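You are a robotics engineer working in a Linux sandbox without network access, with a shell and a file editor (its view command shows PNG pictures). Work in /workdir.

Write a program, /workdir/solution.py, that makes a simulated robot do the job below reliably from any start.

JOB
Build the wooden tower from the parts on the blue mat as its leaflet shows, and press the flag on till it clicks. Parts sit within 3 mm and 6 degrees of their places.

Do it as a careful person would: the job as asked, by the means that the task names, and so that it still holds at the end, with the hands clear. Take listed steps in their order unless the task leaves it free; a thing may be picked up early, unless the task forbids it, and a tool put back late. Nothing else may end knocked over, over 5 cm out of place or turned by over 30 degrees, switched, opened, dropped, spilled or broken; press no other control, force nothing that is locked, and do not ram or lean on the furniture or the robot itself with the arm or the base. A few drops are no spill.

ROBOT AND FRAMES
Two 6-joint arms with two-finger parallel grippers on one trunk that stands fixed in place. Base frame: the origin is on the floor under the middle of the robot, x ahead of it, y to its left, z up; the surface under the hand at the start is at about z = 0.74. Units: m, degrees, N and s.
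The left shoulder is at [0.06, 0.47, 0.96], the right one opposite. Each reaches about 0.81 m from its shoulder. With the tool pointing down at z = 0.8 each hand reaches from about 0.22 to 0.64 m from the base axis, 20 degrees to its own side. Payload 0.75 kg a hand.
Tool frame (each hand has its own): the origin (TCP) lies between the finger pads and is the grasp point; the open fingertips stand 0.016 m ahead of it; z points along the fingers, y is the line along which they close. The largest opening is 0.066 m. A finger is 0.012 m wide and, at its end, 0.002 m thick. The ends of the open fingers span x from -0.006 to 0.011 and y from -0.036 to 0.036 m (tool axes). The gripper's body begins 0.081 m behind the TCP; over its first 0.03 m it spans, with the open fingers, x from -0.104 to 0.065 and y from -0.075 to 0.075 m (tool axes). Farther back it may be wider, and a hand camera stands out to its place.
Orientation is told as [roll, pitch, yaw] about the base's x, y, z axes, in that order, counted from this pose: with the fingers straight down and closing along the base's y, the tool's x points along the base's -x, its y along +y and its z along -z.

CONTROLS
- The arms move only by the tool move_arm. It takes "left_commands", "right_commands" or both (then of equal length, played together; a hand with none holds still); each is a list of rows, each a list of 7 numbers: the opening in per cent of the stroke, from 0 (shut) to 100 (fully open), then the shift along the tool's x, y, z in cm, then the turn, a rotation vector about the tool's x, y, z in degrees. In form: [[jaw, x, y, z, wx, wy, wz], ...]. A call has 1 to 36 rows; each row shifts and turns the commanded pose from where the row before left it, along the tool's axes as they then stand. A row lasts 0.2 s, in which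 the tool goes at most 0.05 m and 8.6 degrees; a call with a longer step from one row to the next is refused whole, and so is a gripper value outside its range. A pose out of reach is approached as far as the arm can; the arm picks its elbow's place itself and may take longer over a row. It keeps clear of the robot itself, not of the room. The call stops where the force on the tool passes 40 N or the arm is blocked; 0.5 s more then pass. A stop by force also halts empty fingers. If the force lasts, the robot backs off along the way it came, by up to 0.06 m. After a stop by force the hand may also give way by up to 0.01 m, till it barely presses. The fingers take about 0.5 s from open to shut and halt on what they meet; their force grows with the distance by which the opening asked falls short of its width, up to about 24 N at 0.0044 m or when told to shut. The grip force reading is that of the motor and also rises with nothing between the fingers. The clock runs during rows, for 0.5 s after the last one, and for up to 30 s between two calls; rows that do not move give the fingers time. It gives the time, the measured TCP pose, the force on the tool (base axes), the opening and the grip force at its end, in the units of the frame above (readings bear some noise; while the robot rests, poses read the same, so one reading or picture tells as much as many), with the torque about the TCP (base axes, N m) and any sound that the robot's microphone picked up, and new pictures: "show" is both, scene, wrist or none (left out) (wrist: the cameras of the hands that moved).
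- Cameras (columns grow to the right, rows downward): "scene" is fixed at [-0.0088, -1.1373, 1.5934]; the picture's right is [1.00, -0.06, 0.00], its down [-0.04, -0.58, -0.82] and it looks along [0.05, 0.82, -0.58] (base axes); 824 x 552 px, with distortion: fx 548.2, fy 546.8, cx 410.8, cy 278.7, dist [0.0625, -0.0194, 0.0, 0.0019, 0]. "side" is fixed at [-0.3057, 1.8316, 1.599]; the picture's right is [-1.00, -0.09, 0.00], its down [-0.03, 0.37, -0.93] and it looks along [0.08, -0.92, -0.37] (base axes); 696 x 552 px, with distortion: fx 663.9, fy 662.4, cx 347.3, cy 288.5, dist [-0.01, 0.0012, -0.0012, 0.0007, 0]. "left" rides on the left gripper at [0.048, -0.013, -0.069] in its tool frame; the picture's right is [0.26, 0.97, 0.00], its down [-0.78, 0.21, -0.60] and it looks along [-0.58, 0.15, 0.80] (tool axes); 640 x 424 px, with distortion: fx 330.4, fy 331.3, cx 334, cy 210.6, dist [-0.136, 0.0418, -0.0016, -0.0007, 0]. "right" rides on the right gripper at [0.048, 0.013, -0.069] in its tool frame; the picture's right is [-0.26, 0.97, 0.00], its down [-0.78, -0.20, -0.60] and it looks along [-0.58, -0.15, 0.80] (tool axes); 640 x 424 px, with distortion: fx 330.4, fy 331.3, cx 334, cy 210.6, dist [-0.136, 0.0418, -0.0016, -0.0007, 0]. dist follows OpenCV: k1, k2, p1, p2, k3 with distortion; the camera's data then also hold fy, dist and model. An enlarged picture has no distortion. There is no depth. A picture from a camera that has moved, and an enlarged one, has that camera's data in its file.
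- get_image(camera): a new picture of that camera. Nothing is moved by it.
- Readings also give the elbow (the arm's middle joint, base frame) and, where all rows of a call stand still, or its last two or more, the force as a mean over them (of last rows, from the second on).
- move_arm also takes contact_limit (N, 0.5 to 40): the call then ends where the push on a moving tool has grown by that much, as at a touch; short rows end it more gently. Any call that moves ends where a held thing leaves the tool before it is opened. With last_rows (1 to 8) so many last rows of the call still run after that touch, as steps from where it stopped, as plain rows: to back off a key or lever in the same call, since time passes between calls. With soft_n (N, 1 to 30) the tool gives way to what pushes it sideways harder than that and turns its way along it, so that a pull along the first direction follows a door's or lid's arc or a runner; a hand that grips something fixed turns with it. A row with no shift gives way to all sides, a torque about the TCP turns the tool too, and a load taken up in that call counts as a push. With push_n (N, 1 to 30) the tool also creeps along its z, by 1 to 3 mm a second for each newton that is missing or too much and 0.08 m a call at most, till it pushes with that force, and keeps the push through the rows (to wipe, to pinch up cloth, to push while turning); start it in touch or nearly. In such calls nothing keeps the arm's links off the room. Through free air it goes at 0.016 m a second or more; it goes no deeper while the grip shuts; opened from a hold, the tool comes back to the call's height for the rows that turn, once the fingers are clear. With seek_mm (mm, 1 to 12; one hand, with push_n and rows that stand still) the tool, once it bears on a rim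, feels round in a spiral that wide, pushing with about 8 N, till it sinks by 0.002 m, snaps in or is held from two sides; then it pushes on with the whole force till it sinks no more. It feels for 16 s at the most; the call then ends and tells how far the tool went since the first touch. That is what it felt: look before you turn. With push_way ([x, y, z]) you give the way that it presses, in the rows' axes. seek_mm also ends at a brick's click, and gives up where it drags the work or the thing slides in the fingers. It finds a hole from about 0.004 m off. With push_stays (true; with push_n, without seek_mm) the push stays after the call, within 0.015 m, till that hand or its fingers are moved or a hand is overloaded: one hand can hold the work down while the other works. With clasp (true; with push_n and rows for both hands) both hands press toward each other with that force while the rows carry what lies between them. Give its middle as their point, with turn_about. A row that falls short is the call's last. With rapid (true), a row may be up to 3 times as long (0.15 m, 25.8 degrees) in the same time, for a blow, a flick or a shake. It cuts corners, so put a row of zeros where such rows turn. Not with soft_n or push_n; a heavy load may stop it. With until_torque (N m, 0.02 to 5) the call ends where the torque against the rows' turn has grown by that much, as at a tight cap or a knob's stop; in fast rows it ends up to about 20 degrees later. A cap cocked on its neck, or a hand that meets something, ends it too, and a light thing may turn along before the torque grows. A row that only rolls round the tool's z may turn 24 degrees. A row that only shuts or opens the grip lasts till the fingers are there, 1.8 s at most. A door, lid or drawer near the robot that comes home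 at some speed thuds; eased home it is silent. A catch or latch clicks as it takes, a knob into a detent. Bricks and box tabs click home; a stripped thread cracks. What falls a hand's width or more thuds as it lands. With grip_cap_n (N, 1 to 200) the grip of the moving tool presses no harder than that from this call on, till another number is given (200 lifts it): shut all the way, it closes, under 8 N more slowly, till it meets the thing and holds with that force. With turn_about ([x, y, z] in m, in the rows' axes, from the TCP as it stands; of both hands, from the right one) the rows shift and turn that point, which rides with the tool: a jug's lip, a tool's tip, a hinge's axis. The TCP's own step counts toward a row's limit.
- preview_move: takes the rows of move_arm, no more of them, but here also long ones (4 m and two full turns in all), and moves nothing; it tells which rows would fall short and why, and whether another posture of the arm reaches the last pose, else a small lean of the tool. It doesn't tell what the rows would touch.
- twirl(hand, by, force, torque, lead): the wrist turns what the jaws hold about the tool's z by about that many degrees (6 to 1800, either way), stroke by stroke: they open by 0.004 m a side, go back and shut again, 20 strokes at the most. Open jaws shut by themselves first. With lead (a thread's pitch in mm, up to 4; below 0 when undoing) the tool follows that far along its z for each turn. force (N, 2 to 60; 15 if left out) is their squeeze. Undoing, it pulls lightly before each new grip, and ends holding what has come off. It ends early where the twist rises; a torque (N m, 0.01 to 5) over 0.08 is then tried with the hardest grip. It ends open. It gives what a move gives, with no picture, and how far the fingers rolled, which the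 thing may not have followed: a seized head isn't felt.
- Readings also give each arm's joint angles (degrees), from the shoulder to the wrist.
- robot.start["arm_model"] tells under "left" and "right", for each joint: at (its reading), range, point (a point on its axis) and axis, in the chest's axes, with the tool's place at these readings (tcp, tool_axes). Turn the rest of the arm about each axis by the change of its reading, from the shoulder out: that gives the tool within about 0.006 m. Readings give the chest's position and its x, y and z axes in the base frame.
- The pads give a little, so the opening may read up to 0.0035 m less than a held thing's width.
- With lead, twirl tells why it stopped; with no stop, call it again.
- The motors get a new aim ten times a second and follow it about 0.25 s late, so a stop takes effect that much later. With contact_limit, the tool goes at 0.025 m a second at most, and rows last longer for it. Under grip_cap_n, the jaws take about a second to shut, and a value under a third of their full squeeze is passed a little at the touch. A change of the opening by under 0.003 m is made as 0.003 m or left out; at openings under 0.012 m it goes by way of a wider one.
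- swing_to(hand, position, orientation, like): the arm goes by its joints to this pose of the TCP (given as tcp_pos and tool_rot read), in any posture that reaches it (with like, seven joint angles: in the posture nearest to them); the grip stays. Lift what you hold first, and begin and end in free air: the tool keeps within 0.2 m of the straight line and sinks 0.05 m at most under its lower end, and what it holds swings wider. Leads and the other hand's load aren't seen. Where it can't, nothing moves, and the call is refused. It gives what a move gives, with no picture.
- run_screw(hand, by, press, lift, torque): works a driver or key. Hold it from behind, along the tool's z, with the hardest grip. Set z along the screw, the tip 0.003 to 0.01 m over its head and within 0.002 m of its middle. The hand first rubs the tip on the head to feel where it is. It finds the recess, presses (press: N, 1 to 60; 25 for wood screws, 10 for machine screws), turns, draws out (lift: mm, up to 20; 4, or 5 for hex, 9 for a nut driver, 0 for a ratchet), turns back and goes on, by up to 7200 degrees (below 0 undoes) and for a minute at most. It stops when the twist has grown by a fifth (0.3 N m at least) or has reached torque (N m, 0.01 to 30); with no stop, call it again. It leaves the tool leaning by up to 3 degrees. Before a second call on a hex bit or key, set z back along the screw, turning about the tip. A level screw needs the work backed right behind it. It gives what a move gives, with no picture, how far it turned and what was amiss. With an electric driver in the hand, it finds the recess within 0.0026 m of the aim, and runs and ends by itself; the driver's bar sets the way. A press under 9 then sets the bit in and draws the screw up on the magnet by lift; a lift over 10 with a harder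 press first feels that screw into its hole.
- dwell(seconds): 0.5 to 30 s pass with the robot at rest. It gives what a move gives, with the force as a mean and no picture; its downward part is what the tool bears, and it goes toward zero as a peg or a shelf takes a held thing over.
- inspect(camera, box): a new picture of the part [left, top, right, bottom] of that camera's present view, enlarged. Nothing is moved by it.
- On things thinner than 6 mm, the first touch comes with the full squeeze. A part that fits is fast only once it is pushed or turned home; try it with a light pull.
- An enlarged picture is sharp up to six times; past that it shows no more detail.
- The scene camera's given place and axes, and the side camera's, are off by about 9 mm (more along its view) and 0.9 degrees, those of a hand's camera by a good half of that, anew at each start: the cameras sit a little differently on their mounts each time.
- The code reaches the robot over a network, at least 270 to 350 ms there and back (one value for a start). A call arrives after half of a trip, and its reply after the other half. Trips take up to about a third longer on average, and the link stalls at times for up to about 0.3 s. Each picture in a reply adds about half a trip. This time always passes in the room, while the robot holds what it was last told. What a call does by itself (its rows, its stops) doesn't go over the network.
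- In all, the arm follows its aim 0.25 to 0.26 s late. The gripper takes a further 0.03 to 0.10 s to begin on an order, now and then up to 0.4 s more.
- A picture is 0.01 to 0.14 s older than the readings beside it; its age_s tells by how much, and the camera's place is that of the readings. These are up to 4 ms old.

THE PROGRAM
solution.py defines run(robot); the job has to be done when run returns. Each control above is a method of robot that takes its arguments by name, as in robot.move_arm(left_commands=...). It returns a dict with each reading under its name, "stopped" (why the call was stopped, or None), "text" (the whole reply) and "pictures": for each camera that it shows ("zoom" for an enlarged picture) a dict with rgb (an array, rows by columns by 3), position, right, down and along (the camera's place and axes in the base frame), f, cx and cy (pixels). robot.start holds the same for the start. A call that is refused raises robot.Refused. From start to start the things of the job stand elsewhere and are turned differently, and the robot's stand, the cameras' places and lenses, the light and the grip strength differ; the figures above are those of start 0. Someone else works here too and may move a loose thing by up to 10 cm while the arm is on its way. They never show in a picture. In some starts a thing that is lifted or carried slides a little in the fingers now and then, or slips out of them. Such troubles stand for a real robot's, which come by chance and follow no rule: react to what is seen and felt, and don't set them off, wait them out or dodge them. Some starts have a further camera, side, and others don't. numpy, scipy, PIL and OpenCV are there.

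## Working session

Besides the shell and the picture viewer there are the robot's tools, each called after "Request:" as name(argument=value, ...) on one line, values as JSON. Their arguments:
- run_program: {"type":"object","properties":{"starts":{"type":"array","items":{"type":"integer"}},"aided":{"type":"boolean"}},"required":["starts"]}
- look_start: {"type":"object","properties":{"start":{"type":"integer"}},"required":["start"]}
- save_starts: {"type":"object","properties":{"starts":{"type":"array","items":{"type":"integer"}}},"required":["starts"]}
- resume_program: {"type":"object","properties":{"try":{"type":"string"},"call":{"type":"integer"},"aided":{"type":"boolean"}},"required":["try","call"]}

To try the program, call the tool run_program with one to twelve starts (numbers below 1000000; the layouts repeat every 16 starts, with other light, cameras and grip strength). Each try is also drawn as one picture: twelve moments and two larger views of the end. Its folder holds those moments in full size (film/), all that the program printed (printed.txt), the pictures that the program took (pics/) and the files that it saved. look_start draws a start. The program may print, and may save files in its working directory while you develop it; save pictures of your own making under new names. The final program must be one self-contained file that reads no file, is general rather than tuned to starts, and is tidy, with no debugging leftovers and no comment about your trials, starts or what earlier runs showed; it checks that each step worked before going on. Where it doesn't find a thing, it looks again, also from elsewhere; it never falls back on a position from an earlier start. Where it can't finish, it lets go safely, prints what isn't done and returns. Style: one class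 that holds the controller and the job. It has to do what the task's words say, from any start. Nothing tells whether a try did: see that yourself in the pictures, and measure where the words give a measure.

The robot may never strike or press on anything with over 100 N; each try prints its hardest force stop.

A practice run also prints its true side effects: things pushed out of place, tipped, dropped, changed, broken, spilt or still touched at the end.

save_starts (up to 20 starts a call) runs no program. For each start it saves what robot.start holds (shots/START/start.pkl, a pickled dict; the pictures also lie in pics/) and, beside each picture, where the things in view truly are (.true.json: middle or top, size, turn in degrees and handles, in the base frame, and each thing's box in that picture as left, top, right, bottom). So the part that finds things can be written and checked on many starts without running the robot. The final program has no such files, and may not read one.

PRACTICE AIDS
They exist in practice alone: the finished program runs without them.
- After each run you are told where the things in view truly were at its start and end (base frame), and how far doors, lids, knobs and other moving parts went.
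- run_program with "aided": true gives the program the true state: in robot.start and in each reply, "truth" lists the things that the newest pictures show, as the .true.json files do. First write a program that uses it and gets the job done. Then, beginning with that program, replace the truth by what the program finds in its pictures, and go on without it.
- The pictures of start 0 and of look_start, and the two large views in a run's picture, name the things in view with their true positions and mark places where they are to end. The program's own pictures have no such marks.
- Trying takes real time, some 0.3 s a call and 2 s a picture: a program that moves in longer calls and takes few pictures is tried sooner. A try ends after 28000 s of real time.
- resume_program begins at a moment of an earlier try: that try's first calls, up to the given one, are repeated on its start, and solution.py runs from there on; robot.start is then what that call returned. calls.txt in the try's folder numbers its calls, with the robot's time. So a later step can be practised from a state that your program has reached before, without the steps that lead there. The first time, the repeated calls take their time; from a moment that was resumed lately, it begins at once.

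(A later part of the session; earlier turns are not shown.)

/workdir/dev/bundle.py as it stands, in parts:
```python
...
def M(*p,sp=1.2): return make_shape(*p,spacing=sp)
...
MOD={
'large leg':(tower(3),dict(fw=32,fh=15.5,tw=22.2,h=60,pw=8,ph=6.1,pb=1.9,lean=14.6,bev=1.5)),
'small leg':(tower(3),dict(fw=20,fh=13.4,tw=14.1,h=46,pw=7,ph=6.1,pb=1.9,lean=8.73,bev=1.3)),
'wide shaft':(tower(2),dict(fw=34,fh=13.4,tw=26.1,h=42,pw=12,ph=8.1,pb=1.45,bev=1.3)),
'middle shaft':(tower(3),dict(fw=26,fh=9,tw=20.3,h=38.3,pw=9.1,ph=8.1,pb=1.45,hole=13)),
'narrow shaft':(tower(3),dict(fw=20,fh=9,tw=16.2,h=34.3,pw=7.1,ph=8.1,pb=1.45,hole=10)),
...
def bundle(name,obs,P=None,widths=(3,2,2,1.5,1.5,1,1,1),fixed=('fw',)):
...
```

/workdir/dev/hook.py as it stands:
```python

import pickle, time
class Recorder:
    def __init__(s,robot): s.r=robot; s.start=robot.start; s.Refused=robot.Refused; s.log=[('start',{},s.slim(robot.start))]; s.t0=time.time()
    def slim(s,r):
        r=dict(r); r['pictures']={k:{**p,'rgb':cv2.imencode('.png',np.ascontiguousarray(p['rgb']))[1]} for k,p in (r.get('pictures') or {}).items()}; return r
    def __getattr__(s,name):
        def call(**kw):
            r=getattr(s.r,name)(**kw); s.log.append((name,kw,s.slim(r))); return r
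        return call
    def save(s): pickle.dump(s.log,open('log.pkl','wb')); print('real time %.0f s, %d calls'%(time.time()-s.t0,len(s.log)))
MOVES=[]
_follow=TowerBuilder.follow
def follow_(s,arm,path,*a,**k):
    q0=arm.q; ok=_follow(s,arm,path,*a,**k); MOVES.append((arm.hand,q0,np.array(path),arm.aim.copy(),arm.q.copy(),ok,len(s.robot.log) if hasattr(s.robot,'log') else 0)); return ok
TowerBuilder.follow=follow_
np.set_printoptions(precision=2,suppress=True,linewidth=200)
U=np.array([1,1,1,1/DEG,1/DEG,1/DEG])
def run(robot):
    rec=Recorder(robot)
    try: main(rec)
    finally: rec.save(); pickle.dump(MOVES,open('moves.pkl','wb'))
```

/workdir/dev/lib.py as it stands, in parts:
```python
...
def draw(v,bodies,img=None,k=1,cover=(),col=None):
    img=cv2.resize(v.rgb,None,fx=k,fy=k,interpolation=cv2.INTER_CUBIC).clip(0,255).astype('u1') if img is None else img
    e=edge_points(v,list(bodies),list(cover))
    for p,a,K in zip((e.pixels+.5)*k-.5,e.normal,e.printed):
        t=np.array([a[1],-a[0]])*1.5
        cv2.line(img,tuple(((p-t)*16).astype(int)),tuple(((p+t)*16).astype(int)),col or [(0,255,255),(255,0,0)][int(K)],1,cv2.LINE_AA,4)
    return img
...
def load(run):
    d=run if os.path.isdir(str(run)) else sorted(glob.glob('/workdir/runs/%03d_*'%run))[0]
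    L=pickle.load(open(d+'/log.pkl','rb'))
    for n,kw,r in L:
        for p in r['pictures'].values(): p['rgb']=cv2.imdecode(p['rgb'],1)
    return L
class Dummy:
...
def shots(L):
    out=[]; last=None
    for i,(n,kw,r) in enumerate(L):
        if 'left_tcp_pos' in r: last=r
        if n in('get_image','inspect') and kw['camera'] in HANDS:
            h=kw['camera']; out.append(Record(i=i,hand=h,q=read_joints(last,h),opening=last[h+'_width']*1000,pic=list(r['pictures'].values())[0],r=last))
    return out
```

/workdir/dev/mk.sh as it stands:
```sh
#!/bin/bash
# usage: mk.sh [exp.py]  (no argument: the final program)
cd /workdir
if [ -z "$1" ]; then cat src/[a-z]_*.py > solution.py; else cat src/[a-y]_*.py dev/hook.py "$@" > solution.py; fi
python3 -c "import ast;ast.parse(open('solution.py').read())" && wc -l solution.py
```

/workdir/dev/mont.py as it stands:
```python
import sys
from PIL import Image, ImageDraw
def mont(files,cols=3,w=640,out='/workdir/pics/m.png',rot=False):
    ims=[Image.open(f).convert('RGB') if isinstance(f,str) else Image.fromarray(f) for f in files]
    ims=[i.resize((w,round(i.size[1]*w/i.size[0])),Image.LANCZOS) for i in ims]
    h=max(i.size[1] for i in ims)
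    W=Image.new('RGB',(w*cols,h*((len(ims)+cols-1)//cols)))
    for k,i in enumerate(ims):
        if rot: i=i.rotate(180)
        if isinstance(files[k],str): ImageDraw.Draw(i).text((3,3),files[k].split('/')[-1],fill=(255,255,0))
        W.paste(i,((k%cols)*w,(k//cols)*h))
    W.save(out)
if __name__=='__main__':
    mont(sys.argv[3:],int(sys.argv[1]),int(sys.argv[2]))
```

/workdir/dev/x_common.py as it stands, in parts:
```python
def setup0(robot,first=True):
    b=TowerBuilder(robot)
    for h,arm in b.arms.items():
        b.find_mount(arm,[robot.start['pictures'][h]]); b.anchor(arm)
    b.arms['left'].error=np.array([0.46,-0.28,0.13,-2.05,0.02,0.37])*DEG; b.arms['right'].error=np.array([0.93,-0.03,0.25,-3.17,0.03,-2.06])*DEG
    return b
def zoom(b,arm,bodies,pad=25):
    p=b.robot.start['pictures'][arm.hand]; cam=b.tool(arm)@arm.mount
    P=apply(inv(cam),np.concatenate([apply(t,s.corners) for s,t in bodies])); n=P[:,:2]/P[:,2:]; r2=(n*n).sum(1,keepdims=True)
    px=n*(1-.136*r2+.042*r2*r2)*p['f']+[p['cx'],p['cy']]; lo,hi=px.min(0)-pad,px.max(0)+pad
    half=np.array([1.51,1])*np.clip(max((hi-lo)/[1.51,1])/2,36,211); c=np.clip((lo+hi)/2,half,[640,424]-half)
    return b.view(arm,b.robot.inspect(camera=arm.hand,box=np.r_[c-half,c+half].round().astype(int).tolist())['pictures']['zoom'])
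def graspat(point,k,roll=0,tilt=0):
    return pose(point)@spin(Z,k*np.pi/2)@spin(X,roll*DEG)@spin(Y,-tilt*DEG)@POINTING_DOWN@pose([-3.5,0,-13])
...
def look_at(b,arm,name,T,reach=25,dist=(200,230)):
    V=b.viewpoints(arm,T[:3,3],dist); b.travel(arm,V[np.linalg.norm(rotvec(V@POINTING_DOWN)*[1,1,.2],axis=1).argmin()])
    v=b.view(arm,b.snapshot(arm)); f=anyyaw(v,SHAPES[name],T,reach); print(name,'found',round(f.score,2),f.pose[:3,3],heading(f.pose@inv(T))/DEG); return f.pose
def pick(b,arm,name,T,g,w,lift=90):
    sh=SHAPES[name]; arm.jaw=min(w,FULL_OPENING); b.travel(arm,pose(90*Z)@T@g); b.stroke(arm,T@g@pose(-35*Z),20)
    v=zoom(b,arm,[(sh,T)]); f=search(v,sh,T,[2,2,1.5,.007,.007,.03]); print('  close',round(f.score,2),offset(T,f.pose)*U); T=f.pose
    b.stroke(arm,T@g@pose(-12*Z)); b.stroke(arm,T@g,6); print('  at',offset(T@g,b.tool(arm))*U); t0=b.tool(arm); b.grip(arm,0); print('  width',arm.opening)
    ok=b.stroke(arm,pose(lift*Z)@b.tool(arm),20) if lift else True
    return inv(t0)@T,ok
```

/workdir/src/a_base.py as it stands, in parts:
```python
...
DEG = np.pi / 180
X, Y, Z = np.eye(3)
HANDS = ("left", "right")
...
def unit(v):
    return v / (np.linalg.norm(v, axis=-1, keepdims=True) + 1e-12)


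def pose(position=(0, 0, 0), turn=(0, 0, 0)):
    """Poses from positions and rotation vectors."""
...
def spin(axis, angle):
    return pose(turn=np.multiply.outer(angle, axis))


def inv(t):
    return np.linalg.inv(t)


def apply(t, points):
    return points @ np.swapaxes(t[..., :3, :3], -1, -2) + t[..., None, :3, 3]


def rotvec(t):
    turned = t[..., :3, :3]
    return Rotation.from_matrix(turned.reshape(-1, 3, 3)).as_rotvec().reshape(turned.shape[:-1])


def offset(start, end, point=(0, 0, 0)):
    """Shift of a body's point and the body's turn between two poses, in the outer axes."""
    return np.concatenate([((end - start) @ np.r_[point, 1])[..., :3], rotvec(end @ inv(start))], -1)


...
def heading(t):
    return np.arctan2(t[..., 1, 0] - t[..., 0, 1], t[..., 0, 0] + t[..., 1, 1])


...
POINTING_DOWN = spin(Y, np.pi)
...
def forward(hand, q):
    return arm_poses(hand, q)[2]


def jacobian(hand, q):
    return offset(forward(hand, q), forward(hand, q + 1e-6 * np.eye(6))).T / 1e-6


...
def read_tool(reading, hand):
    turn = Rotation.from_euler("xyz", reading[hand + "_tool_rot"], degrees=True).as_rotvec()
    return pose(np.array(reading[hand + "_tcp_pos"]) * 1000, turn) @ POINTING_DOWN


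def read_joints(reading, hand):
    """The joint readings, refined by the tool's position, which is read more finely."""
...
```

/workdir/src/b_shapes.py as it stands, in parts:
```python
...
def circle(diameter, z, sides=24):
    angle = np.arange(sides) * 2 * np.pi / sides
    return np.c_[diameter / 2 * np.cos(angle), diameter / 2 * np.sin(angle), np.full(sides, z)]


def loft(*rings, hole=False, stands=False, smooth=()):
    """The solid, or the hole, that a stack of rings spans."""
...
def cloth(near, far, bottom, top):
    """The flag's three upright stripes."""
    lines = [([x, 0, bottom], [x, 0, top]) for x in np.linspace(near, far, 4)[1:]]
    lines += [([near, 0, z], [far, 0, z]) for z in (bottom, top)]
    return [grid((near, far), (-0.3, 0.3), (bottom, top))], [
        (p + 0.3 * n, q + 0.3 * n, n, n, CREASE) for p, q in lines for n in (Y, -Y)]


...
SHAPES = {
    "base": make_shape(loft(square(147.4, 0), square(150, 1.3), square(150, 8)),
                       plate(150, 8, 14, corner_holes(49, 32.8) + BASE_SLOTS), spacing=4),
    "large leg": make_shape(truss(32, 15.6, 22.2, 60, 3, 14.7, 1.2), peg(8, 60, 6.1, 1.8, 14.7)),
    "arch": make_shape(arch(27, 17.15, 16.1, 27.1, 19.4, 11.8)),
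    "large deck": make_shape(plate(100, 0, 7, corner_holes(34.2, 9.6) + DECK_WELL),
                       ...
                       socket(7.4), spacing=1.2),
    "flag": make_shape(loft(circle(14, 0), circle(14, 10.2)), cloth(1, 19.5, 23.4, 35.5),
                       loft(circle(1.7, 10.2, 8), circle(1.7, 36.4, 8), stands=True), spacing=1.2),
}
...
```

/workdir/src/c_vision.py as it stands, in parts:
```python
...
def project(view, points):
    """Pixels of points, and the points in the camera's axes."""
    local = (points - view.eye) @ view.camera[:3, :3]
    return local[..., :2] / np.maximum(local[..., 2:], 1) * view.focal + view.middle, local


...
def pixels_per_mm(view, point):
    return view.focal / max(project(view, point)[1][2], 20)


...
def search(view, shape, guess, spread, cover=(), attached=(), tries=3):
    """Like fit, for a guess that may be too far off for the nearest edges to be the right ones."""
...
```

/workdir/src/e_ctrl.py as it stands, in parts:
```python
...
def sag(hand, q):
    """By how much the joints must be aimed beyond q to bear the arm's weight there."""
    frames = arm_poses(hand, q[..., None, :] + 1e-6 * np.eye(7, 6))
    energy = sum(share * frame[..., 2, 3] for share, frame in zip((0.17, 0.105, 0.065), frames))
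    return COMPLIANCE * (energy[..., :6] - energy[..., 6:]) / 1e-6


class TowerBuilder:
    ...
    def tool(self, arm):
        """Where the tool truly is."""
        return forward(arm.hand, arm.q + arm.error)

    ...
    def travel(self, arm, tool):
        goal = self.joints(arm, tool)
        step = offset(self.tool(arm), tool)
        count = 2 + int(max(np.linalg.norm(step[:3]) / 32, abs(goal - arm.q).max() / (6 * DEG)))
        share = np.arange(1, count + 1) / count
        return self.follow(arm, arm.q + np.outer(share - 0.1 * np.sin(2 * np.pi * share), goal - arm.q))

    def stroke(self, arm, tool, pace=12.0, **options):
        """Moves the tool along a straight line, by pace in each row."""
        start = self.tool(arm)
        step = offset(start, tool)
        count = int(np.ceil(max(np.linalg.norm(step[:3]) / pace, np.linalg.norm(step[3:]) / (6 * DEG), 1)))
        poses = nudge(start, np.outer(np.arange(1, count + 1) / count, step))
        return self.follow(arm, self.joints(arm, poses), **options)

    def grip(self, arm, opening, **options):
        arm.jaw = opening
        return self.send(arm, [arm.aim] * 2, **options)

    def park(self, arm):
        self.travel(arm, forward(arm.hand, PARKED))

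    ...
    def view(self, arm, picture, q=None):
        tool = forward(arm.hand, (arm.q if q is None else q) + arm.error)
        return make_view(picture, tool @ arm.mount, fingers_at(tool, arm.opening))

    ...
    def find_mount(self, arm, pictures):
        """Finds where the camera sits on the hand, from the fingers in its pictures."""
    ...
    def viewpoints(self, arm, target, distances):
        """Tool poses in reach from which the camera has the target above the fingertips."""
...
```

```bash
cd /workdir; grep -v -E '^(left_|right_)' runs/013_start0/printed.txt | cut -c1-170 | head -64; cat > dev/t11.py <<'E'
exec(open('/workdir/dev/lib.py').read())
L=load(13); last=None
for i,(n,kw,r) in enumerate(L[:32]):
    t=[(t['centre'],t['yaw']) for t in r.get('truth',[]) if 'base' in t['name']]
    if t!=last: print(i,n,r.get('time'),t); last=t
E
python3 dev/t11.py
```

```text
base found 0.82 [531.19 -99.55 740.96] 6.000582853200815
base found 0.82 [531.44 -99.2  741.06] 90.01267370211241
[33.69 48.2  73.08 -6.8  45.67 36.84]
  close 0.82 [-0.81 -0.28  1.13  0.03  0.25 -0.07]
  at [ 0.27  1.24  1.71  0.35 -0.28  0.23]
  width 8.4
drag True [ 4.55 -4.41  0.99  0.06  0.04 -0.52] [12.4, 6.4, -5.7] 8.4
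0.792204485553363 [ 0.25  1.38  0.14  0.06  0.37 -0.06]
base found 0.81 [510.43 -93.87 741.31] -0.1277086554018912
[510.43 -93.87 740.  ] -0.7074814245845041
arch found 0.77 [ 372.95 -264.8   739.69] 128.44958246696987
  close 0.84 [ 0.14  0.55  1.05 -0.14  0.13  0.12]
  at [ 0.01  0.25  0.14  0.09 -0.    0.05]
  width 11.2
trial 0 S 0 0
   hover 0.81 0.84 [-0.97 -1.35  8.27 -0.53  0.66  0.36] base moved [-0.55  0.88  0.85  0.05]
   before [-0.11 -0.33  7.12 -0.05  0.14 -0.18]
    stopped in row 2 (right hand): it sank and bears again, or is held from two sides; the commanded pose is now the measured one time: 85.7
   after [ 1.89  0.84 -0.23  0.95 -1.64 -0.44] [2.5, 2.4, 1.7]
   end 0.82 0.83 [ 0.34  0.58  0.34  1.14 -0.85 -0.15] base moved [ 0.01  0.29  0.07 -0.25]
trial 1 T 0 0
   hover 0.82 0.81 [ 1.78  1.51 11.26  0.    0.91  0.15] base moved [-0.43 -0.11  0.13 -0.1 ]
   before [ -1.39  -0.74  12.56 -12.11   3.23   0.05]
   after [ 0.78  1.29  3.3  -0.04 -0.29  0.23] [13.0, 10.6, -3.8]
   end 0.82 0.83 [-0.06  0.08  3.38  0.11  0.15  0.15] base moved [ 0.42  1.3  -0.03  0.15]
trial 2 W 0 0
   hover 0.82 0.84 [-1.24 -0.88  9.08 -0.29  1.4  -0.1 ] base moved [-0.38 -0.05  0.26  0.01]
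   before [-0.09  0.14  6.92 -0.17 -0.16 -0.01]
   after [-0.77 -0.08  0.54 -0.02  0.05  0.03] [-5.8, -5.4, 3.0]
   end 0.84 0.84 [-0.34  0.06  0.8   0.15  0.16  0.42] base moved [-0.05 -0.01 -0.29 -0.26]
trial 3 S 1 -1
   hover 0.83 0.83 [ 0.29  1.1   9.47  0.32 -0.55  0.37] base moved [0.26 0.23 0.35 0.01]
   before [ 0.72  0.36  7.37  0.28  0.06 -0.25]
    stopped in row 2 (right hand): it sank and bears again, or is held from two sides; the commanded pose is now the measured one time: 135.0
   after [-0.06  0.27 -1.18  1.06 -0.98 -0.57] [5.1, 3.9, 2.4]
   end 0.81 0.83 [-0.14  0.57 -0.32  1.02 -0.64 -0.28] base moved [-0.24 -0.35 -0.26 -0.16]
trial 4 T 1 -1
   hover 0.82 0.82 [ 0.48 -0.28  7.31  0.01 -0.08  0.03] base moved [-0.47  0.26  0.32 -0.25]
   before [ -0.34  -2.18  12.29 -12.14   3.44  -0.07]
   after [ 1.02  0.48  2.28  0.16 -0.08  0.46] [12.9, 9.2, -4.5]
   end 0.81 0.82 [ 0.22  0.15  2.45  0.1  -0.28  0.3 ] base moved [ 0.42  0.25 -0.2   0.19]
trial 5 W 1 -1
   hover 0.81 0.84 [-1.23  0.81  8.74  0.46  0.33  0.21] base moved [-0.28 -0.61  0.02 -0.16]
   before [ 1.16  0.17  6.97  0.1   0.06 -0.31]
   after [-0.91  0.49  2.33  0.02 -0.21  0.37] [1.7, 0.7, 3.0]
   end 0.83 0.83 [-0.01  0.49  2.42 -0.21 -0.43  0.14] base moved [ 0.11 -0.14 -0.03 -0.07]
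trial 6 S -1 -1
   hover 0.83 0.83 [-0.35 -0.51  8.55 -0.45 -0.35 -0.02] base moved [-0.37 -0.14  0.22 -0.09]
   before [-1.94 -0.11  6.65 -0.    0.12  0.03]
    None time: 190.0
   after [ 4.51  5.82  4.07  1.43 -1.51  0.5 ] [4.9, 4.8, 10.7]
   end 0.81 0.79 [ 3.63  5.45  5.3   1.14 -0.79  0.19] base moved [ 0.23  0.03 -0.49 -0.09]
trial 7 T -1 -1
   hover 0.84 0.84 [-0.46 -0.83  8.99 -0.02 -0.1  -0.13] base moved [-0.15  0.13  0.36  0.06]
   before [ -2.91  -2.45  12.28 -12.19   3.4    0.03]
   after [-0.37 -0.14  3.03  0.06 -0.12  0.2 ] [12.2, 11.0, -4.4]
   end 0.83 0.82 [-0.07 -0.14  3.41 -0.    0.41  0.33] base moved [-0.33 -0.08 -0.38 -0.23]
trial 8 W -1 -1
   hover 0.82 0.83 [ 0.46 -0.41  7.97  0.06  0.18  0.17] base moved [-0.51 -0.28  0.38 -0.1 ]
   before [-1.26 -1.62  7.62  0.04  0.2   0.19]
   after [-1.69 -1.47  2.98 -0.04  0.09 -0.18] [-5.1, -4.1, 1.6]
   end 0.82 0.82 [-0.24 -0.02  1.85  0.33  0.58  0.41] base moved [-1.05 -1.12  1.21 -0.54]
trial 9 S -1 1
   hover 0.83 0.81 [ 2.46  1.69 10.88  0.05 -0.05  0.15] base moved [-1.03 -0.96 -1.25 -0.05]
0 start 0.0 [([0.533, -0.097, 0.747], -84.0)]
17 move_arm 32.7 [([0.534, -0.096, 0.747], -84.0)]
19 move_arm 36.0 [([0.512, -0.091, 0.747], -91.0)]
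```

```bash
cd /workdir
cat > dev/x_drag2.py <<'E'
def flat(T,n): return pose([*T[:2,3],740],[0,0,(heading(T)+np.pi/n)%(2*np.pi/n)-np.pi/n])
def main(robot):
    b=setup0(robot); arm=b.arms['right']; b.park(b.arms['left']); bs=SHAPES['base']
    F=pose([400,-140,747])
    for yaw,tilt in((0,0),(60,25),(-60,20),(0,35)):
        V=b.viewpoints(arm,F[:3,3],(170,)); want=spin(Z,yaw*DEG)@spin(Y,-tilt*DEG)@POINTING_DOWN
        b.travel(arm,V[np.linalg.norm(rotvec(V@inv(want)),axis=1).argmin()]); zoom(b,arm,[(SHAPES['dome'],F)],60)
    B=flat(look_at(b,arm,'base',pose([533,-97,740]),10,(260,)),4)
    g=graspat((0,-70.7,12),0,0,15); H,ok=pick(b,arm,'base',B,g,20,0)
    goal=pose([592,-95,740],[0,0,8*DEG]); ok=b.stroke(arm,goal@inv(H),6,learn=False); print('drag',ok,offset(goal,b.tool(arm)@H)*U,b.reading['right_wrist_force'],arm.opening)
    b.grip(arm,20); b.stroke(arm,pose(100*Z)@b.tool(arm),20)
E
dev/mk.sh dev/x_common.py dev/x_drag2.py
```

```text
676 solution.py
```

Request:
run_program(starts=[0], aided=true)

```text
start 0: the program crashed; ended at 6 s after 3 calls; force stops 0; side effects: none; picture: runs/014_start0/film.png
truly, at the start (base frame, m): tower base middle [0.533, -0.097, 0.747], turned -84.0 degrees; large tower leg middle [0.558, 0.03, 0.773], turned -66.0 degrees; large tower leg middle [0.601, 0.135, 0.773], turned -17.0 degrees; large tower leg middle [0.487, 0.033, 0.773], turned -90.0 degrees; large tower leg middle [0.518, 0.142, 0.773], turned 158.0 degrees; tower arch middle [0.374, -0.262, 0.762], turned 128.0 degrees; tower arch middle [0.307, 0.128, 0.762], turned -170.0 degrees; tower arch middle [0.458, 0.114, 0.762], turned -74.0 degrees; tower arch middle [0.282, 0.233, 0.762], turned 124.0 degrees; large tower deck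 middle [0.568, -0.262, 0.746], turned -88.0 degrees; small tower leg middle [0.299, 0.076, 0.766], turned -161.0 degrees; small tower leg middle [0.339, -0.179, 0.766], turned -114.0 degrees; small tower leg middle [0.4, 0.149, 0.766], turned 164.0 degrees; small tower leg middle [0.375, -0.037, 0.766], turned -93.0 degrees; small tower deck middle [0.36, -0.345, 0.746], turned 147.0 degrees; wide tower shaft middle [0.531, -0.361, 0.765], turned 96.0 degrees
truly, at the end (base frame, m): tower base middle [0.533, -0.097, 0.747], turned -84.0 degrees; large tower leg middle [0.558, 0.03, 0.773], turned -66.0 degrees; large tower leg middle [0.601, 0.135, 0.773], turned -17.0 degrees; large tower leg middle [0.487, 0.033, 0.773], turned -90.0 degrees; large tower leg middle [0.518, 0.142, 0.773], turned 158.0 degrees; tower arch middle [0.374, -0.262, 0.762], turned 128.0 degrees; tower arch middle [0.307, 0.128, 0.762], turned -170.0 degrees; tower arch middle [0.458, 0.114, 0.762], turned -74.0 degrees; tower arch middle [0.282, 0.233, 0.762], turned 124.0 degrees; large tower deck middle [0.568, -0.262, 0.746], turned -88.0 degrees; small tower leg middle [0.299, 0.076, 0.766], turned -161.0 degrees; small tower leg middle [0.339, -0.179, 0.766], turned -114.0 degrees; small tower leg middle [0.4, 0.149, 0.766], turned 164.0 degrees; small tower leg middle [0.375, -0.037, 0.766], turned -93.0 degrees; small tower deck middle [0.36, -0.345, 0.746], turned 147.0 degrees; wide tower shaft middle [0.531, -0.361, 0.765], turned 96.0 degrees
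real time 4 s, 4 calls
Traceback (most recent call last):
  File "solution.py", line 635, in run
    try: main(rec)
         ~~~~^^^^^
  File "solution.py", line 672, in main
    b.travel(arm,V[np.linalg.norm(rotvec(V@inv(want)),axis=1).argmin()]); zoom(b,arm,[(SHAPES['dome'],F)],60)
                   ~~~~~~~~~~~~~~~~~~~~~~~~~~~~~~~~~~~~~~~~~~~~~~~~~^^
ValueError: attempt to get argmin of an empty sequence
```

```bash
cd /workdir; sed -i 's/(170,))/(225,))/; s/F)\],60)/F)],45)/' dev/x_drag2.py; dev/mk.sh dev/x_common.py dev/x_drag2.py
```

```text
676 solution.py
```

Request:
run_program(starts=[0], aided=true)

```text
start 0: the program ran to its end; ended at 49 s after 22 calls; force stops 0; side effects: none; picture: runs/015_start0/film.png
truly, at the start (base frame, m): tower base middle [0.533, -0.097, 0.747], turned -84.0 degrees; large tower leg middle [0.558, 0.03, 0.773], turned -66.0 degrees; large tower leg middle [0.601, 0.135, 0.773], turned -17.0 degrees; large tower leg middle [0.487, 0.033, 0.773], turned -90.0 degrees; large tower leg middle [0.518, 0.142, 0.773], turned 158.0 degrees; tower arch middle [0.374, -0.262, 0.762], turned 128.0 degrees; tower arch middle [0.307, 0.128, 0.762], turned -170.0 degrees; tower arch middle [0.458, 0.114, 0.762], turned -74.0 degrees; tower arch middle [0.282, 0.233, 0.762], turned 124.0 degrees; large tower deck middle [0.568, -0.262, 0.746], turned -88.0 degrees; small tower leg middle [0.299, 0.076, 0.766], turned -161.0 degrees; small tower leg middle [0.339, -0.179, 0.766], turned -114.0 degrees; small tower leg middle [0.4, 0.149, 0.766], turned 164.0 degrees; small tower leg middle [0.375, -0.037, 0.766], turned -93.0 degrees; small tower deck middle [0.36, -0.345, 0.746], turned 147.0 degrees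; wide tower shaft middle [0.531, -0.361, 0.765], turned 96.0 degrees
truly, at the end (base frame, m): tower base middle [0.586, -0.087, 0.747], turned -81.0 degrees; large tower leg middle [0.558, 0.03, 0.773], turned -66.0 degrees; large tower leg middle [0.601, 0.135, 0.773], turned -17.0 degrees; large tower leg middle [0.487, 0.033, 0.773], turned -90.0 degrees; large tower leg middle [0.518, 0.142, 0.773], turned 158.0 degrees; tower arch middle [0.374, -0.262, 0.762], turned 128.0 degrees; tower arch middle [0.307, 0.128, 0.762], turned -170.0 degrees; tower arch middle [0.458, 0.114, 0.762], turned -74.0 degrees; tower arch middle [0.282, 0.233, 0.762], turned 124.0 degrees; large tower deck middle [0.568, -0.262, 0.746], turned -88.0 degrees; small tower leg middle [0.299, 0.076, 0.766], turned -161.0 degrees; small tower leg middle [0.339, -0.179, 0.766], turned -114.0 degrees; small tower leg middle [0.4, 0.149, 0.766], turned 164.0 degrees; small tower leg middle [0.375, -0.037, 0.766], turned -93.0 degrees; small tower deck middle [0.36, -0.345, 0.746], turned 147.0 degrees; wide tower shaft middle [0.531, -0.361, 0.765], turned 96.0 degrees
base found 0.82 [531.   -99.53 740.83] -84.0953277309938
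  close 0.81 [-0.35  0.07  1.04  0.06  0.24  0.08]
  at [-0.37  0.97  0.87 -0.06 -0.04  0.06]
  width 8.4
drag True [-4.93  5.69 -0.08 -0.01  0.15  0.64] [-16.9, -8.4, 2.3] 8.4
real time 33 s, 23 calls
```

```bash
cd /workdir; python3 dev/mont.py 2 640 $(ls runs/015_start0/pics/*zoom.png | head -4)
```

```text
(no output)
```

View /workdir/pics/m.png

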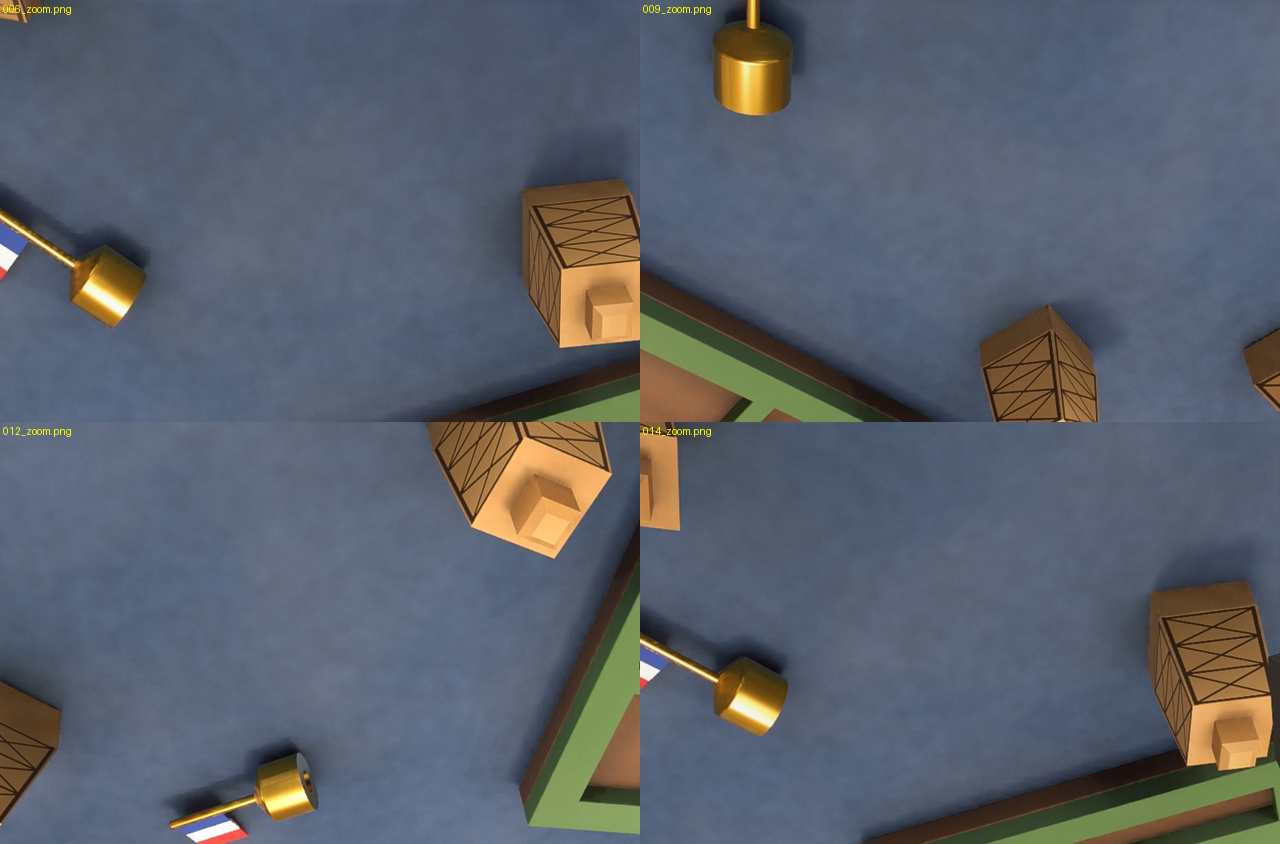

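```bash
cd /workdir; cat dev/bundle.py; cat > dev/t12.py <<'E'
exec(open('/workdir/dev/lib.py').read())
L=load(15); b=TowerBuilder(Dummy(L))
for h,arm in b.arms.items(): b.find_mount(arm,[L[0][2]['pictures'][h]])
arm=b.arms['right']; arm.error=np.array([0.93,-0.03,0.25,-3.17,0.03,-2.06])*DEG
V=[b.view(arm,s.pic,s.q) for s in shots(L)[:4]]
def ray(v,p): return unit(v.camera[:3,:3]@np.r_[(np.array(p)-v.middle)/v.focal,1])
def tri(obs):
    A=[np.eye(3)-np.outer(ray(V[i],p),ray(V[i],p)) for i,p in obs]; x=np.linalg.solve(sum(A),sum(a@V[i].eye for a,(i,p) in zip(A,obs))); print(x,[round(np.linalg.norm(a@(x-V[i].eye)),2) for a,(i,p) in zip(A,obs)]); return x
p=tri([(0,(75,264)),(1,(113,29)),(2,(256,377)),(3,(76,257))])
def onz(i,p,z): r=ray(V[i],p); return V[i].eye+r*(z-V[i].eye[2])/r[2]
for z in (p[2],p[2]-2): print(onz(2,(169,403),z),np.linalg.norm(onz(2,(169,403),z)-p))
print(onz(2,(309,357),p[2]))
print(78/pixels_per_mm(V[1],p))
pickle.dump(V,open('/tmp/flagV.pkl','wb'))
E
python3 dev/t12.py
```

```text
from lib import *
def M(*p,sp=1.2): return make_shape(*p,spacing=sp)
def tower(rows):
    def f(fw,fh,tw,h,pw,ph,pb,lean=0,bev=0,hole=0): return M(truss(fw,fh,tw,h,rows,lean,bev),peg(pw,h,ph,pb,lean),*([socket(hole)] if hole else []))
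    return f
MOD={
'large leg':(tower(3),dict(fw=32,fh=15.5,tw=22.2,h=60,pw=8,ph=6.1,pb=1.9,lean=14.6,bev=1.5)),
'small leg':(tower(3),dict(fw=20,fh=13.4,tw=14.1,h=46,pw=7,ph=6.1,pb=1.9,lean=8.73,bev=1.3)),
'wide shaft':(tower(2),dict(fw=34,fh=13.4,tw=26.1,h=42,pw=12,ph=8.1,pb=1.45,bev=1.3)),
'middle shaft':(tower(3),dict(fw=26,fh=9,tw=20.3,h=38.3,pw=9.1,ph=8.1,pb=1.45,hole=13)),
'narrow shaft':(tower(3),dict(fw=20,fh=9,tw=16.2,h=34.3,pw=7.1,ph=8.1,pb=1.45,hole=10)),
'cabin':(lambda fw,h,pw,ph,pb,hole:M(loft(square(fw,0),square(fw,h)),peg(pw,h,ph,pb),socket(hole)),dict(fw=26,h=12,pw=7.1,ph=7.1,pb=1.24,hole=8)),
'dome':(lambda fw,z1,d2,z2,d3,h,pd,ph,pt,hole:M(loft(circle(fw,0),circle(fw,z1),circle(d2,z2),circle(d3,h),smooth=(1,2)),loft(circle(pd,h,12),circle(pd,h+ph-1,12),circle(pt,h+ph,12),stands=True),socket(hole)),dict(fw=19,z1=9.8,d2=17.1,z2=13.9,d3=12,h=17,pd=5,ph=6,pt=3.2,hole=8)),
'small deck':(lambda fw,z,h,w2,hc,hw,pw:M(plate(fw,0,z,corner_holes(hc,hw)),plate(w2,z,h,[(0,0,pw,pw)]),sp=2),dict(fw=58,z=7,h=12,w2=54,hc=18.3,hw=8.8,pw=35)),
'large deck':(lambda fw,z,h,w2,hc,hw,pc,pw,cw:M(plate(fw,0,z,corner_holes(hc,hw)+[(0,0,cw,cw)]),plate(w2,z,h,corner_holes(pc,pw)+[(0,0,cw,cw)]),sp=2),dict(fw=100,z=7,h=12,w2=96,hc=34.4,hw=10,pc=27,pw=21,cw=26)),
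'base':(lambda fw,z,h,pc,pw,sc,sw,sl:M(plate(fw,0,z),plate(fw,z,h,corner_holes(pc,pw)+[(sc,0,sw,sl),(-sc,0,sw,sl),(0,sc,sl,sw),(0,-sc,sl,sw)]),sp=3),dict(fw=150,z=8,h=14,pc=49,pw=33,sc=60,sw=13,sl=55)),
'arch':(lambda fw,ri,sp,vo,vi,t:M(arch(fw/2,ri,sp,vo,vi,t)),dict(fw=54,ri=17.15,sp=16.2,vo=27.15,vi=19.5,t=12)),
'flag':(lambda fw,h,pd,top,x1,z0,z1:M(loft(circle(fw,0),circle(fw,h)),cloth(1,x1,z0,z1),loft(circle(pd,h,8),circle(pd,top,8),stands=True)),dict(fw=14,h=10.2,pd=1.7,top=36.4,x1=19.5,z0=23.4,z1=35.5)),
}
def bundle(name,obs,P=None,widths=(3,2,2,1.5,1.5,1,1,1),fixed=('fw',)):
    f,P0=MOD[name]; P=dict(P or P0); keys=[k for k in P if k not in fixed]; m=len(keys); Ts=[T for v,T in obs]
    for w in widths:
        s=f(**P); dP=[]
        for k in keys:
            t=f(**{**P,k:P[k]+1e-4}); dP.append((t.points-s.points)/1e-4 if len(t.points)==len(s.points) else 0*s.points)
        dP=np.stack(dP,-1); H=np.eye(m)/.5**2; g=np.zeros(m); keep=[]; sc=[]
        from scipy.spatial import cKDTree; tree=cKDTree(s.points)
        for (v,_),T in zip(obs,Ts):
            e=edge_points(v,[(s,T)],v.cover); idx=tree.query(apply(inv(T),e.points))[1]
            off,bel=agree(*edge_offers(v,e,3*w),0*e.weight,w); W=bel*e.weight/w**2*.4; sc.append(np.average(bel,weights=e.weight))
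            A=np.einsum('ij,ijk->ik',e.slope@T[:3,:3],dP[idx]); B=np.c_[e.slope,np.cross(e.points-apply(T,s.centre[None]),e.slope)]
            Bi=np.linalg.inv((B.T*W)@B+np.diag([.1]*3+[100]*3)); AB=(A.T*W)@B
            H+=(A.T*W)@A-AB@Bi@AB.T; g+=(A.T*W)@off-AB@Bi@((B.T*W)@off); keep.append((Bi,(B.T*W)@off,AB))
        x=np.linalg.solve(H,g)*1.3
        for k,d in zip(keys,x): P[k]+=d
        Ts=[nudge(T,Bi@(r-AB.T@x),s.centre) for T,(Bi,r,AB) in zip(Ts,keep)]
    print(name,len(obs),'%.2f'%np.mean(sc),' '.join('%s=%.2f(%.2f)'%(k,P[k],e) for k,e in zip(keys,np.sqrt(np.diag(np.linalg.inv(H))))))
    return f(**P),Ts
[ 399.51 -192.02  748.32] [np.float64(0.17), np.float64(0.28), np.float64(0.04), np.float64(0.21)]
[ 380.88 -205.21  748.32] 22.834025114710613
[ 381.19 -207.31  746.32] 23.946378374540004
[ 410.1  -182.86  748.32]
13.557311954234962
```

```bash
cd /workdir; cat > dev/t13.py <<'E'
exec(open('/workdir/dev/lib.py').read())
exec(open('/workdir/dev/bundle.py').read().replace('from lib import *',''))
V=pickle.load(open('/tmp/flagV.pkl','rb'))
MOD['flag']=(lambda fw,h,h2,d2,pd,top,x1,z0,z1:M(loft(circle(fw,0),circle(fw,h),circle(d2,h2)),cloth(1,x1,z0,z1),loft(circle(pd,h2,8),circle(pd,top,8),stands=True)),dict(fw=14,h=10.2,h2=13,d2=3,pd=2,top=36.4,x1=19.5,z0=23.4,z1=35.5))
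s=MOD['flag'][0](**MOD['flag'][1])
z=unit(np.array([380.88,-205.21,748.3])-[410.1,-182.86,748.32]); x=np.cross(z,Z); x*=np.sign(x[0]); T=np.eye(4); T[:3]=np.c_[x,np.cross(z,x),z,np.array([399.5,-192,748.3])-13*z]; T=T@spin(Z,0)
obs=[]
for v in V:
    f=search(v,s,T,[1.5,1.5,1,.15,.15,.06]); print(f.score,offset(T,f.pose)*U); obs.append((v,f.pose))
s,Ts=bundle('flag',obs,fixed=('fw',)); 
for t in Ts: print(t[:3].ravel())
ims=[]
for v,t in zip(V,Ts):
    c=(project(v,apply(t,s.centre[None])[0])[0]*2).astype(int); im=np.pad(draw(v,[(s,t)],k=2),((300,300),(300,300),(0,0))); ims.append(im[c[1]+120:c[1]+480,c[0]+50:c[0]+550])
cv2.imwrite('/workdir/pics/m.png',np.vstack([np.hstack(ims[:2]),np.hstack(ims[2:])])[...,::-1])
E
python3 dev/t13.py
```

```text
0.6726176810925253 [ 0.44 -0.36 -1.14 -2.51 -2.04 -0.47]
0.676467657359991 [ 0.62 -0.04 -1.35 -4.15 -4.04 -0.25]
0.7346640357765234 [ 0.23  0.36 -0.52 16.85 12.76  0.18]
0.7139236071075336 [-0.22  0.26  0.21 14.55 10.23  0.33]
flag 4 0.73 h=10.20(0.50) h2=12.78(0.07) d2=0.42(0.20) pd=0.06(0.08) top=36.60(0.30) x1=19.82(0.46) z0=23.08(0.14) z1=35.74(0.34)
[   0.59    0.02   -0.81  410.46   -0.81    0.04   -0.59 -184.92    0.02    1.      0.04  746.04]
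[   0.6    -0.11   -0.79  411.66   -0.78    0.14   -0.61 -183.3     0.18    0.98   -0.    744.54]
[   0.56    0.22   -0.8   410.75   -0.75   -0.28   -0.6  -186.3    -0.36    0.93    0.01  745.14]
[   0.56    0.22   -0.8   411.14   -0.75   -0.29   -0.6  -184.78   -0.36    0.93    0.01  746.34]
```

View /workdir/pics/m.png

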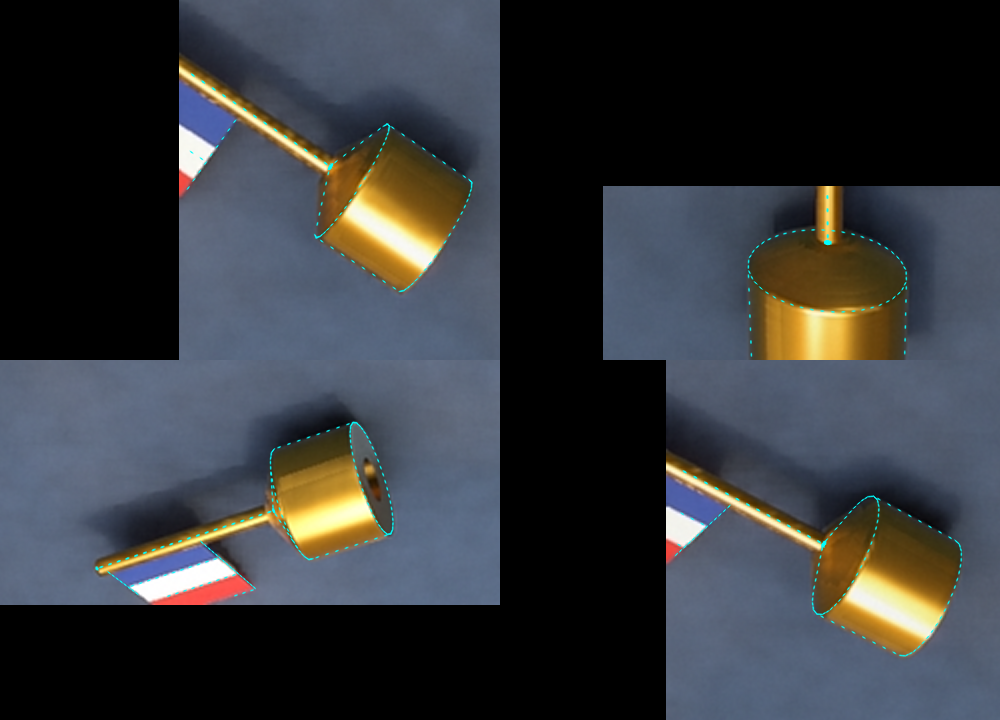

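```bash
cd /workdir; cat dev/x_survey.py; sed -i 's/"flag": make_shape(loft(circle(14, 0), circle(14, 10.2)), cloth(1, 19.5, 23.4, 35.5),/"flag": make_shape(loft(circle(14, 0), circle(14, 10.2), circle(2.4, 12.4)), cloth(1.2, 19.7, 23.2, 35.7),/; s/loft(circle(1.7, 10.2, 8), circle(1.7, 36.4, 8), stands=True)/loft(circle(2.4, 12.4, 12), circle(2.4, 36.6, 12), stands=True)/' src/b_shapes.py; cat > dev/t14.py <<'E'
exec(open('/workdir/dev/lib.py').read())
for i in range(16):
    s=pickle.load(open('/workdir/shots/%d/start.pkl'%i,'rb'))
    T={}
    for f in glob.glob('/workdir/shots/%d/**/*.true.json'%i,recursive=True):
        for t in json.load(open(f)): T[(t['name'],tuple(t['centre']))]=t
    print(i,[(k[1],t['yaw']) for k,t in T.items() if 'base' in k[0]],s['chest position'],[np.abs(offset(forward(h,read_joints(s,h)),read_tool(s,h))*U).max().round(2) for h in HANDS],s['left_tcp_pos'],s['right_tcp_pos'],s['left_width'])
print([k for k in s])
L=load(13)
# joint stiffness from force readings
A=[];Y=[]
M=pickle.load(open('/workdir/runs/013_start0/moves.pkl','rb'))
for run in (11,12,13,15):
    L=load(run); M=pickle.load(open(glob.glob('/workdir/runs/%03d_*/moves.pkl'%run)[0],'rb'))
    for h,q0,path,aim,q,ok,i in M:
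        if not ok: continue
        r=L[i-1][2]; W=np.r_[r[h+'_wrist_force'],np.array(r[h+'_ft_torque'])*1000]
        A.append(np.c_[aim-q,sag(h,q),np.ones(6)]); Y.append(jacobian(h,q).T@W/1000)
A=np.array(A);Y=np.array(Y)
for j in range(6):
    x=np.linalg.lstsq(A[:,j],Y[:,j],rcond=None)[0]; print(j,x,(A[:,j]@x-Y[:,j]).std(),Y[:,j].std(), 'inverse',1/np.linalg.lstsq(np.c_[Y[:,j],A[:,j,1:]],A[:,j,0],rcond=None)[0][0])
E
python3 dev/t14.py
```

```text
def main(robot):
    b=TowerBuilder(robot); shots=[]
    for h,arm in b.arms.items():
        print(h,b.find_mount(arm,[robot.start['pictures'][h]])); b.anchor(arm)
    b.park(b.arms['right'])
    base=[t for t in robot.start['truth'] if 'base' in t['name']]
    print(base)
    for h,arm in b.arms.items():
        sg=1 if h=='left' else -1
        for x,y in ((330,110),(330,350),(480,350),(640,350),(640,110),(480,110)):
            T=b.viewpoints(arm,[x,sg*y,TABLE],[270,300]); eye=(T@arm.mount)[:,:3,3]
            cost=np.linalg.norm(rotvec(T@POINTING_DOWN),axis=1)+eye[:,2]/3000
            b.travel(arm,T[cost.argmin()]); b.snapshot(arm)
        c=np.array(base[0]['centre'])*1000 if base else np.array([540,-40,747.])
        T=b.viewpoints(arm,c,[230,300]); T=T[(T[:,2,2]<-.75)&(T[:,0,3]<600)]; Q=b.joints(arm,T); used=[arm.q]
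        for k in range(4):
            d=np.min([np.linalg.norm((Q-u)*[1,1,1,1,1,.5],axis=1) for u in used],0); i=d.argmax(); used.append(Q[i])
            b.travel(arm,T[i]); b.snapshot(arm)
        b.park(arm)Traceback (most recent call last):
  File "/workdir/dev/t14.py", line 6, in <module>
    for t in json.load(open(f)): T[(t['name'],tuple(t['centre']))]=t
                                    ~^^^^^^^^
TypeError: string indices must be integers, not 'str'
```

```bash
cd /workdir; f=$(find shots/0 -name '*.true.json' | head -1); head -c 300 $f; echo; sed -i "s/for t in json.load(open(f)): T/for t in [v for v in json.load(open(f)).values() if isinstance(v,list)][0]: T/" dev/t14.py; python3 dev/t14.py
```

```text
{"time_s": 0.0, "things": [{"name": "tower base", "centre": [0.533, -0.097, 0.747], "size": [0.15, 0.15, 0.014], "yaw": -84.0, "tilt": 0, "foot_top_z": [0.74, 0.754], "box": [115, 298, 174, 320]}, {"name": "large tower leg", "centre": [0.558, 0.03, 0.773], "size": [0.042, 0.042, 0.066], "yaw": -66.0
0 [((0.533, -0.097, 0.747), -84.0)] [0.0001, -0.0001, 0.9601] [np.float64(0.08), np.float64(0.08)] [0.3976, 0.2331, 1.0124] [0.3351, -0.1096, 1.0117] 0.0661
1 [((0.559, -0.019, 0.747), -164.0)] [-0.0, -0.0001, 0.9599] [np.float64(0.06), np.float64(0.04)] [0.3273, 0.7146, 1.0116] [0.3735, -0.1861, 0.9726] 0.0659
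2 [((0.501, 0.012, 0.747), -92.0)] [-0.0, -0.0, 0.9601] [np.float64(0.1), np.float64(0.06)] [0.3506, 0.2277, 1.0124] [0.3332, -0.116, 0.999] 0.0661
3 [((0.483, -0.171, 0.747), -92.0)] [-0.0, 0.0001, 0.96] [np.float64(0.06), np.float64(0.05)] [0.3441, 0.0757, 0.9767] [0.375, -0.1835, 0.9697] 0.066
4 [((0.55, 0.045, 0.747), -90.0)] [-0.0001, -0.0001, 0.9601] [np.float64(0.03), np.float64(0.07)] [0.4457, 0.3753, 0.9959] [0.3433, -0.0755, 1.0169] 0.066
5 [((0.545, -0.047, 0.747), -94.0)] [-0.0002, -0.0001, 0.96] [np.float64(0.07), np.float64(0.04)] [0.3298, 0.1273, 1.019] [0.335, -0.1093, 0.974] 0.0659
6 [((0.55, -0.055, 0.747), -90.0)] [-0.0, -0.0001, 0.9599] [np.float64(0.03), np.float64(0.09)] [0.2789, 0.0764, 1.0625] [0.3176, -0.154, 1.0568] 0.066
7 [((0.597, 0.051, 0.747), 91.0)] [-0.0001, 0.0001, 0.96] [np.float64(0.05), np.float64(0.04)] [0.3838, 0.276, 1.015] [0.2819, -0.0593, 1.0673] 0.0661
8 [((0.517, -0.092, 0.747), -94.0)] [-0.0, 0.0, 0.9601] [np.float64(0.06), np.float64(0.08)] [0.3349, 0.1113, 1.0185] [0.3578, -0.2155, 1.0307] 0.0661
9 [((0.536, 0.007, 0.747), 4.0)] [0.0001, -0.0001, 0.9601] [np.float64(0.04), np.float64(0.09)] [0.3723, 0.1903, 1.0116] [0.3262, -0.1339, 1.0293] 0.0659
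10 [((0.55, -0.055, 0.747), -90.0)] [-0.0003, -0.0001, 0.96] [np.float64(0.05), np.float64(0.06)] [0.34, 0.0943, 1.0217] [0.3715, -0.1908, 1.0256] 0.066
11 [((0.546, -0.053, 0.747), 93.0)] [0.0001, -0.0, 0.96] [np.float64(0.04), np.float64(0.07)] [0.2649, 0.1186, 1.0747] [0.3841, -0.1609, 0.9714] 0.0659
12 [((0.585, 0.086, 0.747), -90.0)] [-0.0001, -0.0001, 0.9601] [np.float64(0.06), np.float64(0.06)] [0.4261, 0.3597, 1.0778] [0.3471, -0.0567, 1.0001] 0.0661
13 [((0.564, -0.006, 0.747), -84.0)] [0.0002, 0.0002, 0.96] [np.float64(0.07), np.float64(0.06)] [0.3556, 0.2199, 0.9842] [0.3377, -0.1008, 1.0201] 0.066
14 [((0.587, -0.015, 0.747), -87.0)] [0.0002, 0.0, 0.96] [np.float64(0.11), np.float64(0.06)] [0.2744, 0.0925, 1.0525] [0.3333, -0.1168, 1.0436] 0.0661
15 [((0.549, -0.047, 0.747), -86.0)] [0.0001, 0.0002, 0.9598] [np.float64(0.08), np.float64(0.08)] [0.2832, 0.0585, 1.0632] [0.39, -0.2754, 0.985] 0.066
['stopped', 'text', 'time', 'left_tcp_pos', 'left_tool_rot', 'left_wrist_force', 'left_ft_torque', 'left_width', 'left_grip_force', 'left_joint angles', 'left_elbow', 'right_tcp_pos', 'right_tool_rot', 'right_wrist_force', 'right_ft_torque', 'right_width', 'right_grip_force', 'right_joint angles', 'right_elbow', 'chest position', 'chest axes', 'pictures', 'arm_model']Traceback (most recent call last):
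  File "/workdir/dev/t14.py", line 18, in <module>
    A.append(np.c_[aim-q,sag(h,q),np.ones(6)]); Y.append(jacobian(h,q).T@W/1000)
                         ~~~^^^^^
  File "/workdir/src/e_ctrl.py", line 12, in sag
    frames = arm_poses(hand, q[..., None, :] + 1e-6 * np.eye(7, 6))
  File "/workdir/src/a_base.py", line 86, in arm_poses
    elbow = pose(SHOULDER[hand]) @ spin(Z, q[0]) @ spin(Y, q[1]) @ pose(UPPER_ARM)
                                                   ~~~~^^^^^^^^^
  File "/workdir/src/a_base.py", line 38, in spin
    return pose(turn=np.multiply.outer(angle, axis))
  File "/workdir/src/a_base.py", line 29, in pose
    out = np.zeros(np.broadcast_shapes(position.shape, turn.shape)[:-1] + (4, 4))
                   ~~~~~~~~~~~~~~~~~~~^^^^^^^^^^^^^^^^^^^^^^^^^^^^
    return _broadcast_shape(*arrays)
    b = np.broadcast(*args[:32])
ValueError: shape mismatch: objects cannot be broadcast to a single shape.  Mismatch is between arg 0 with shape (3,) and arg 1 with shape (7, 0).
```

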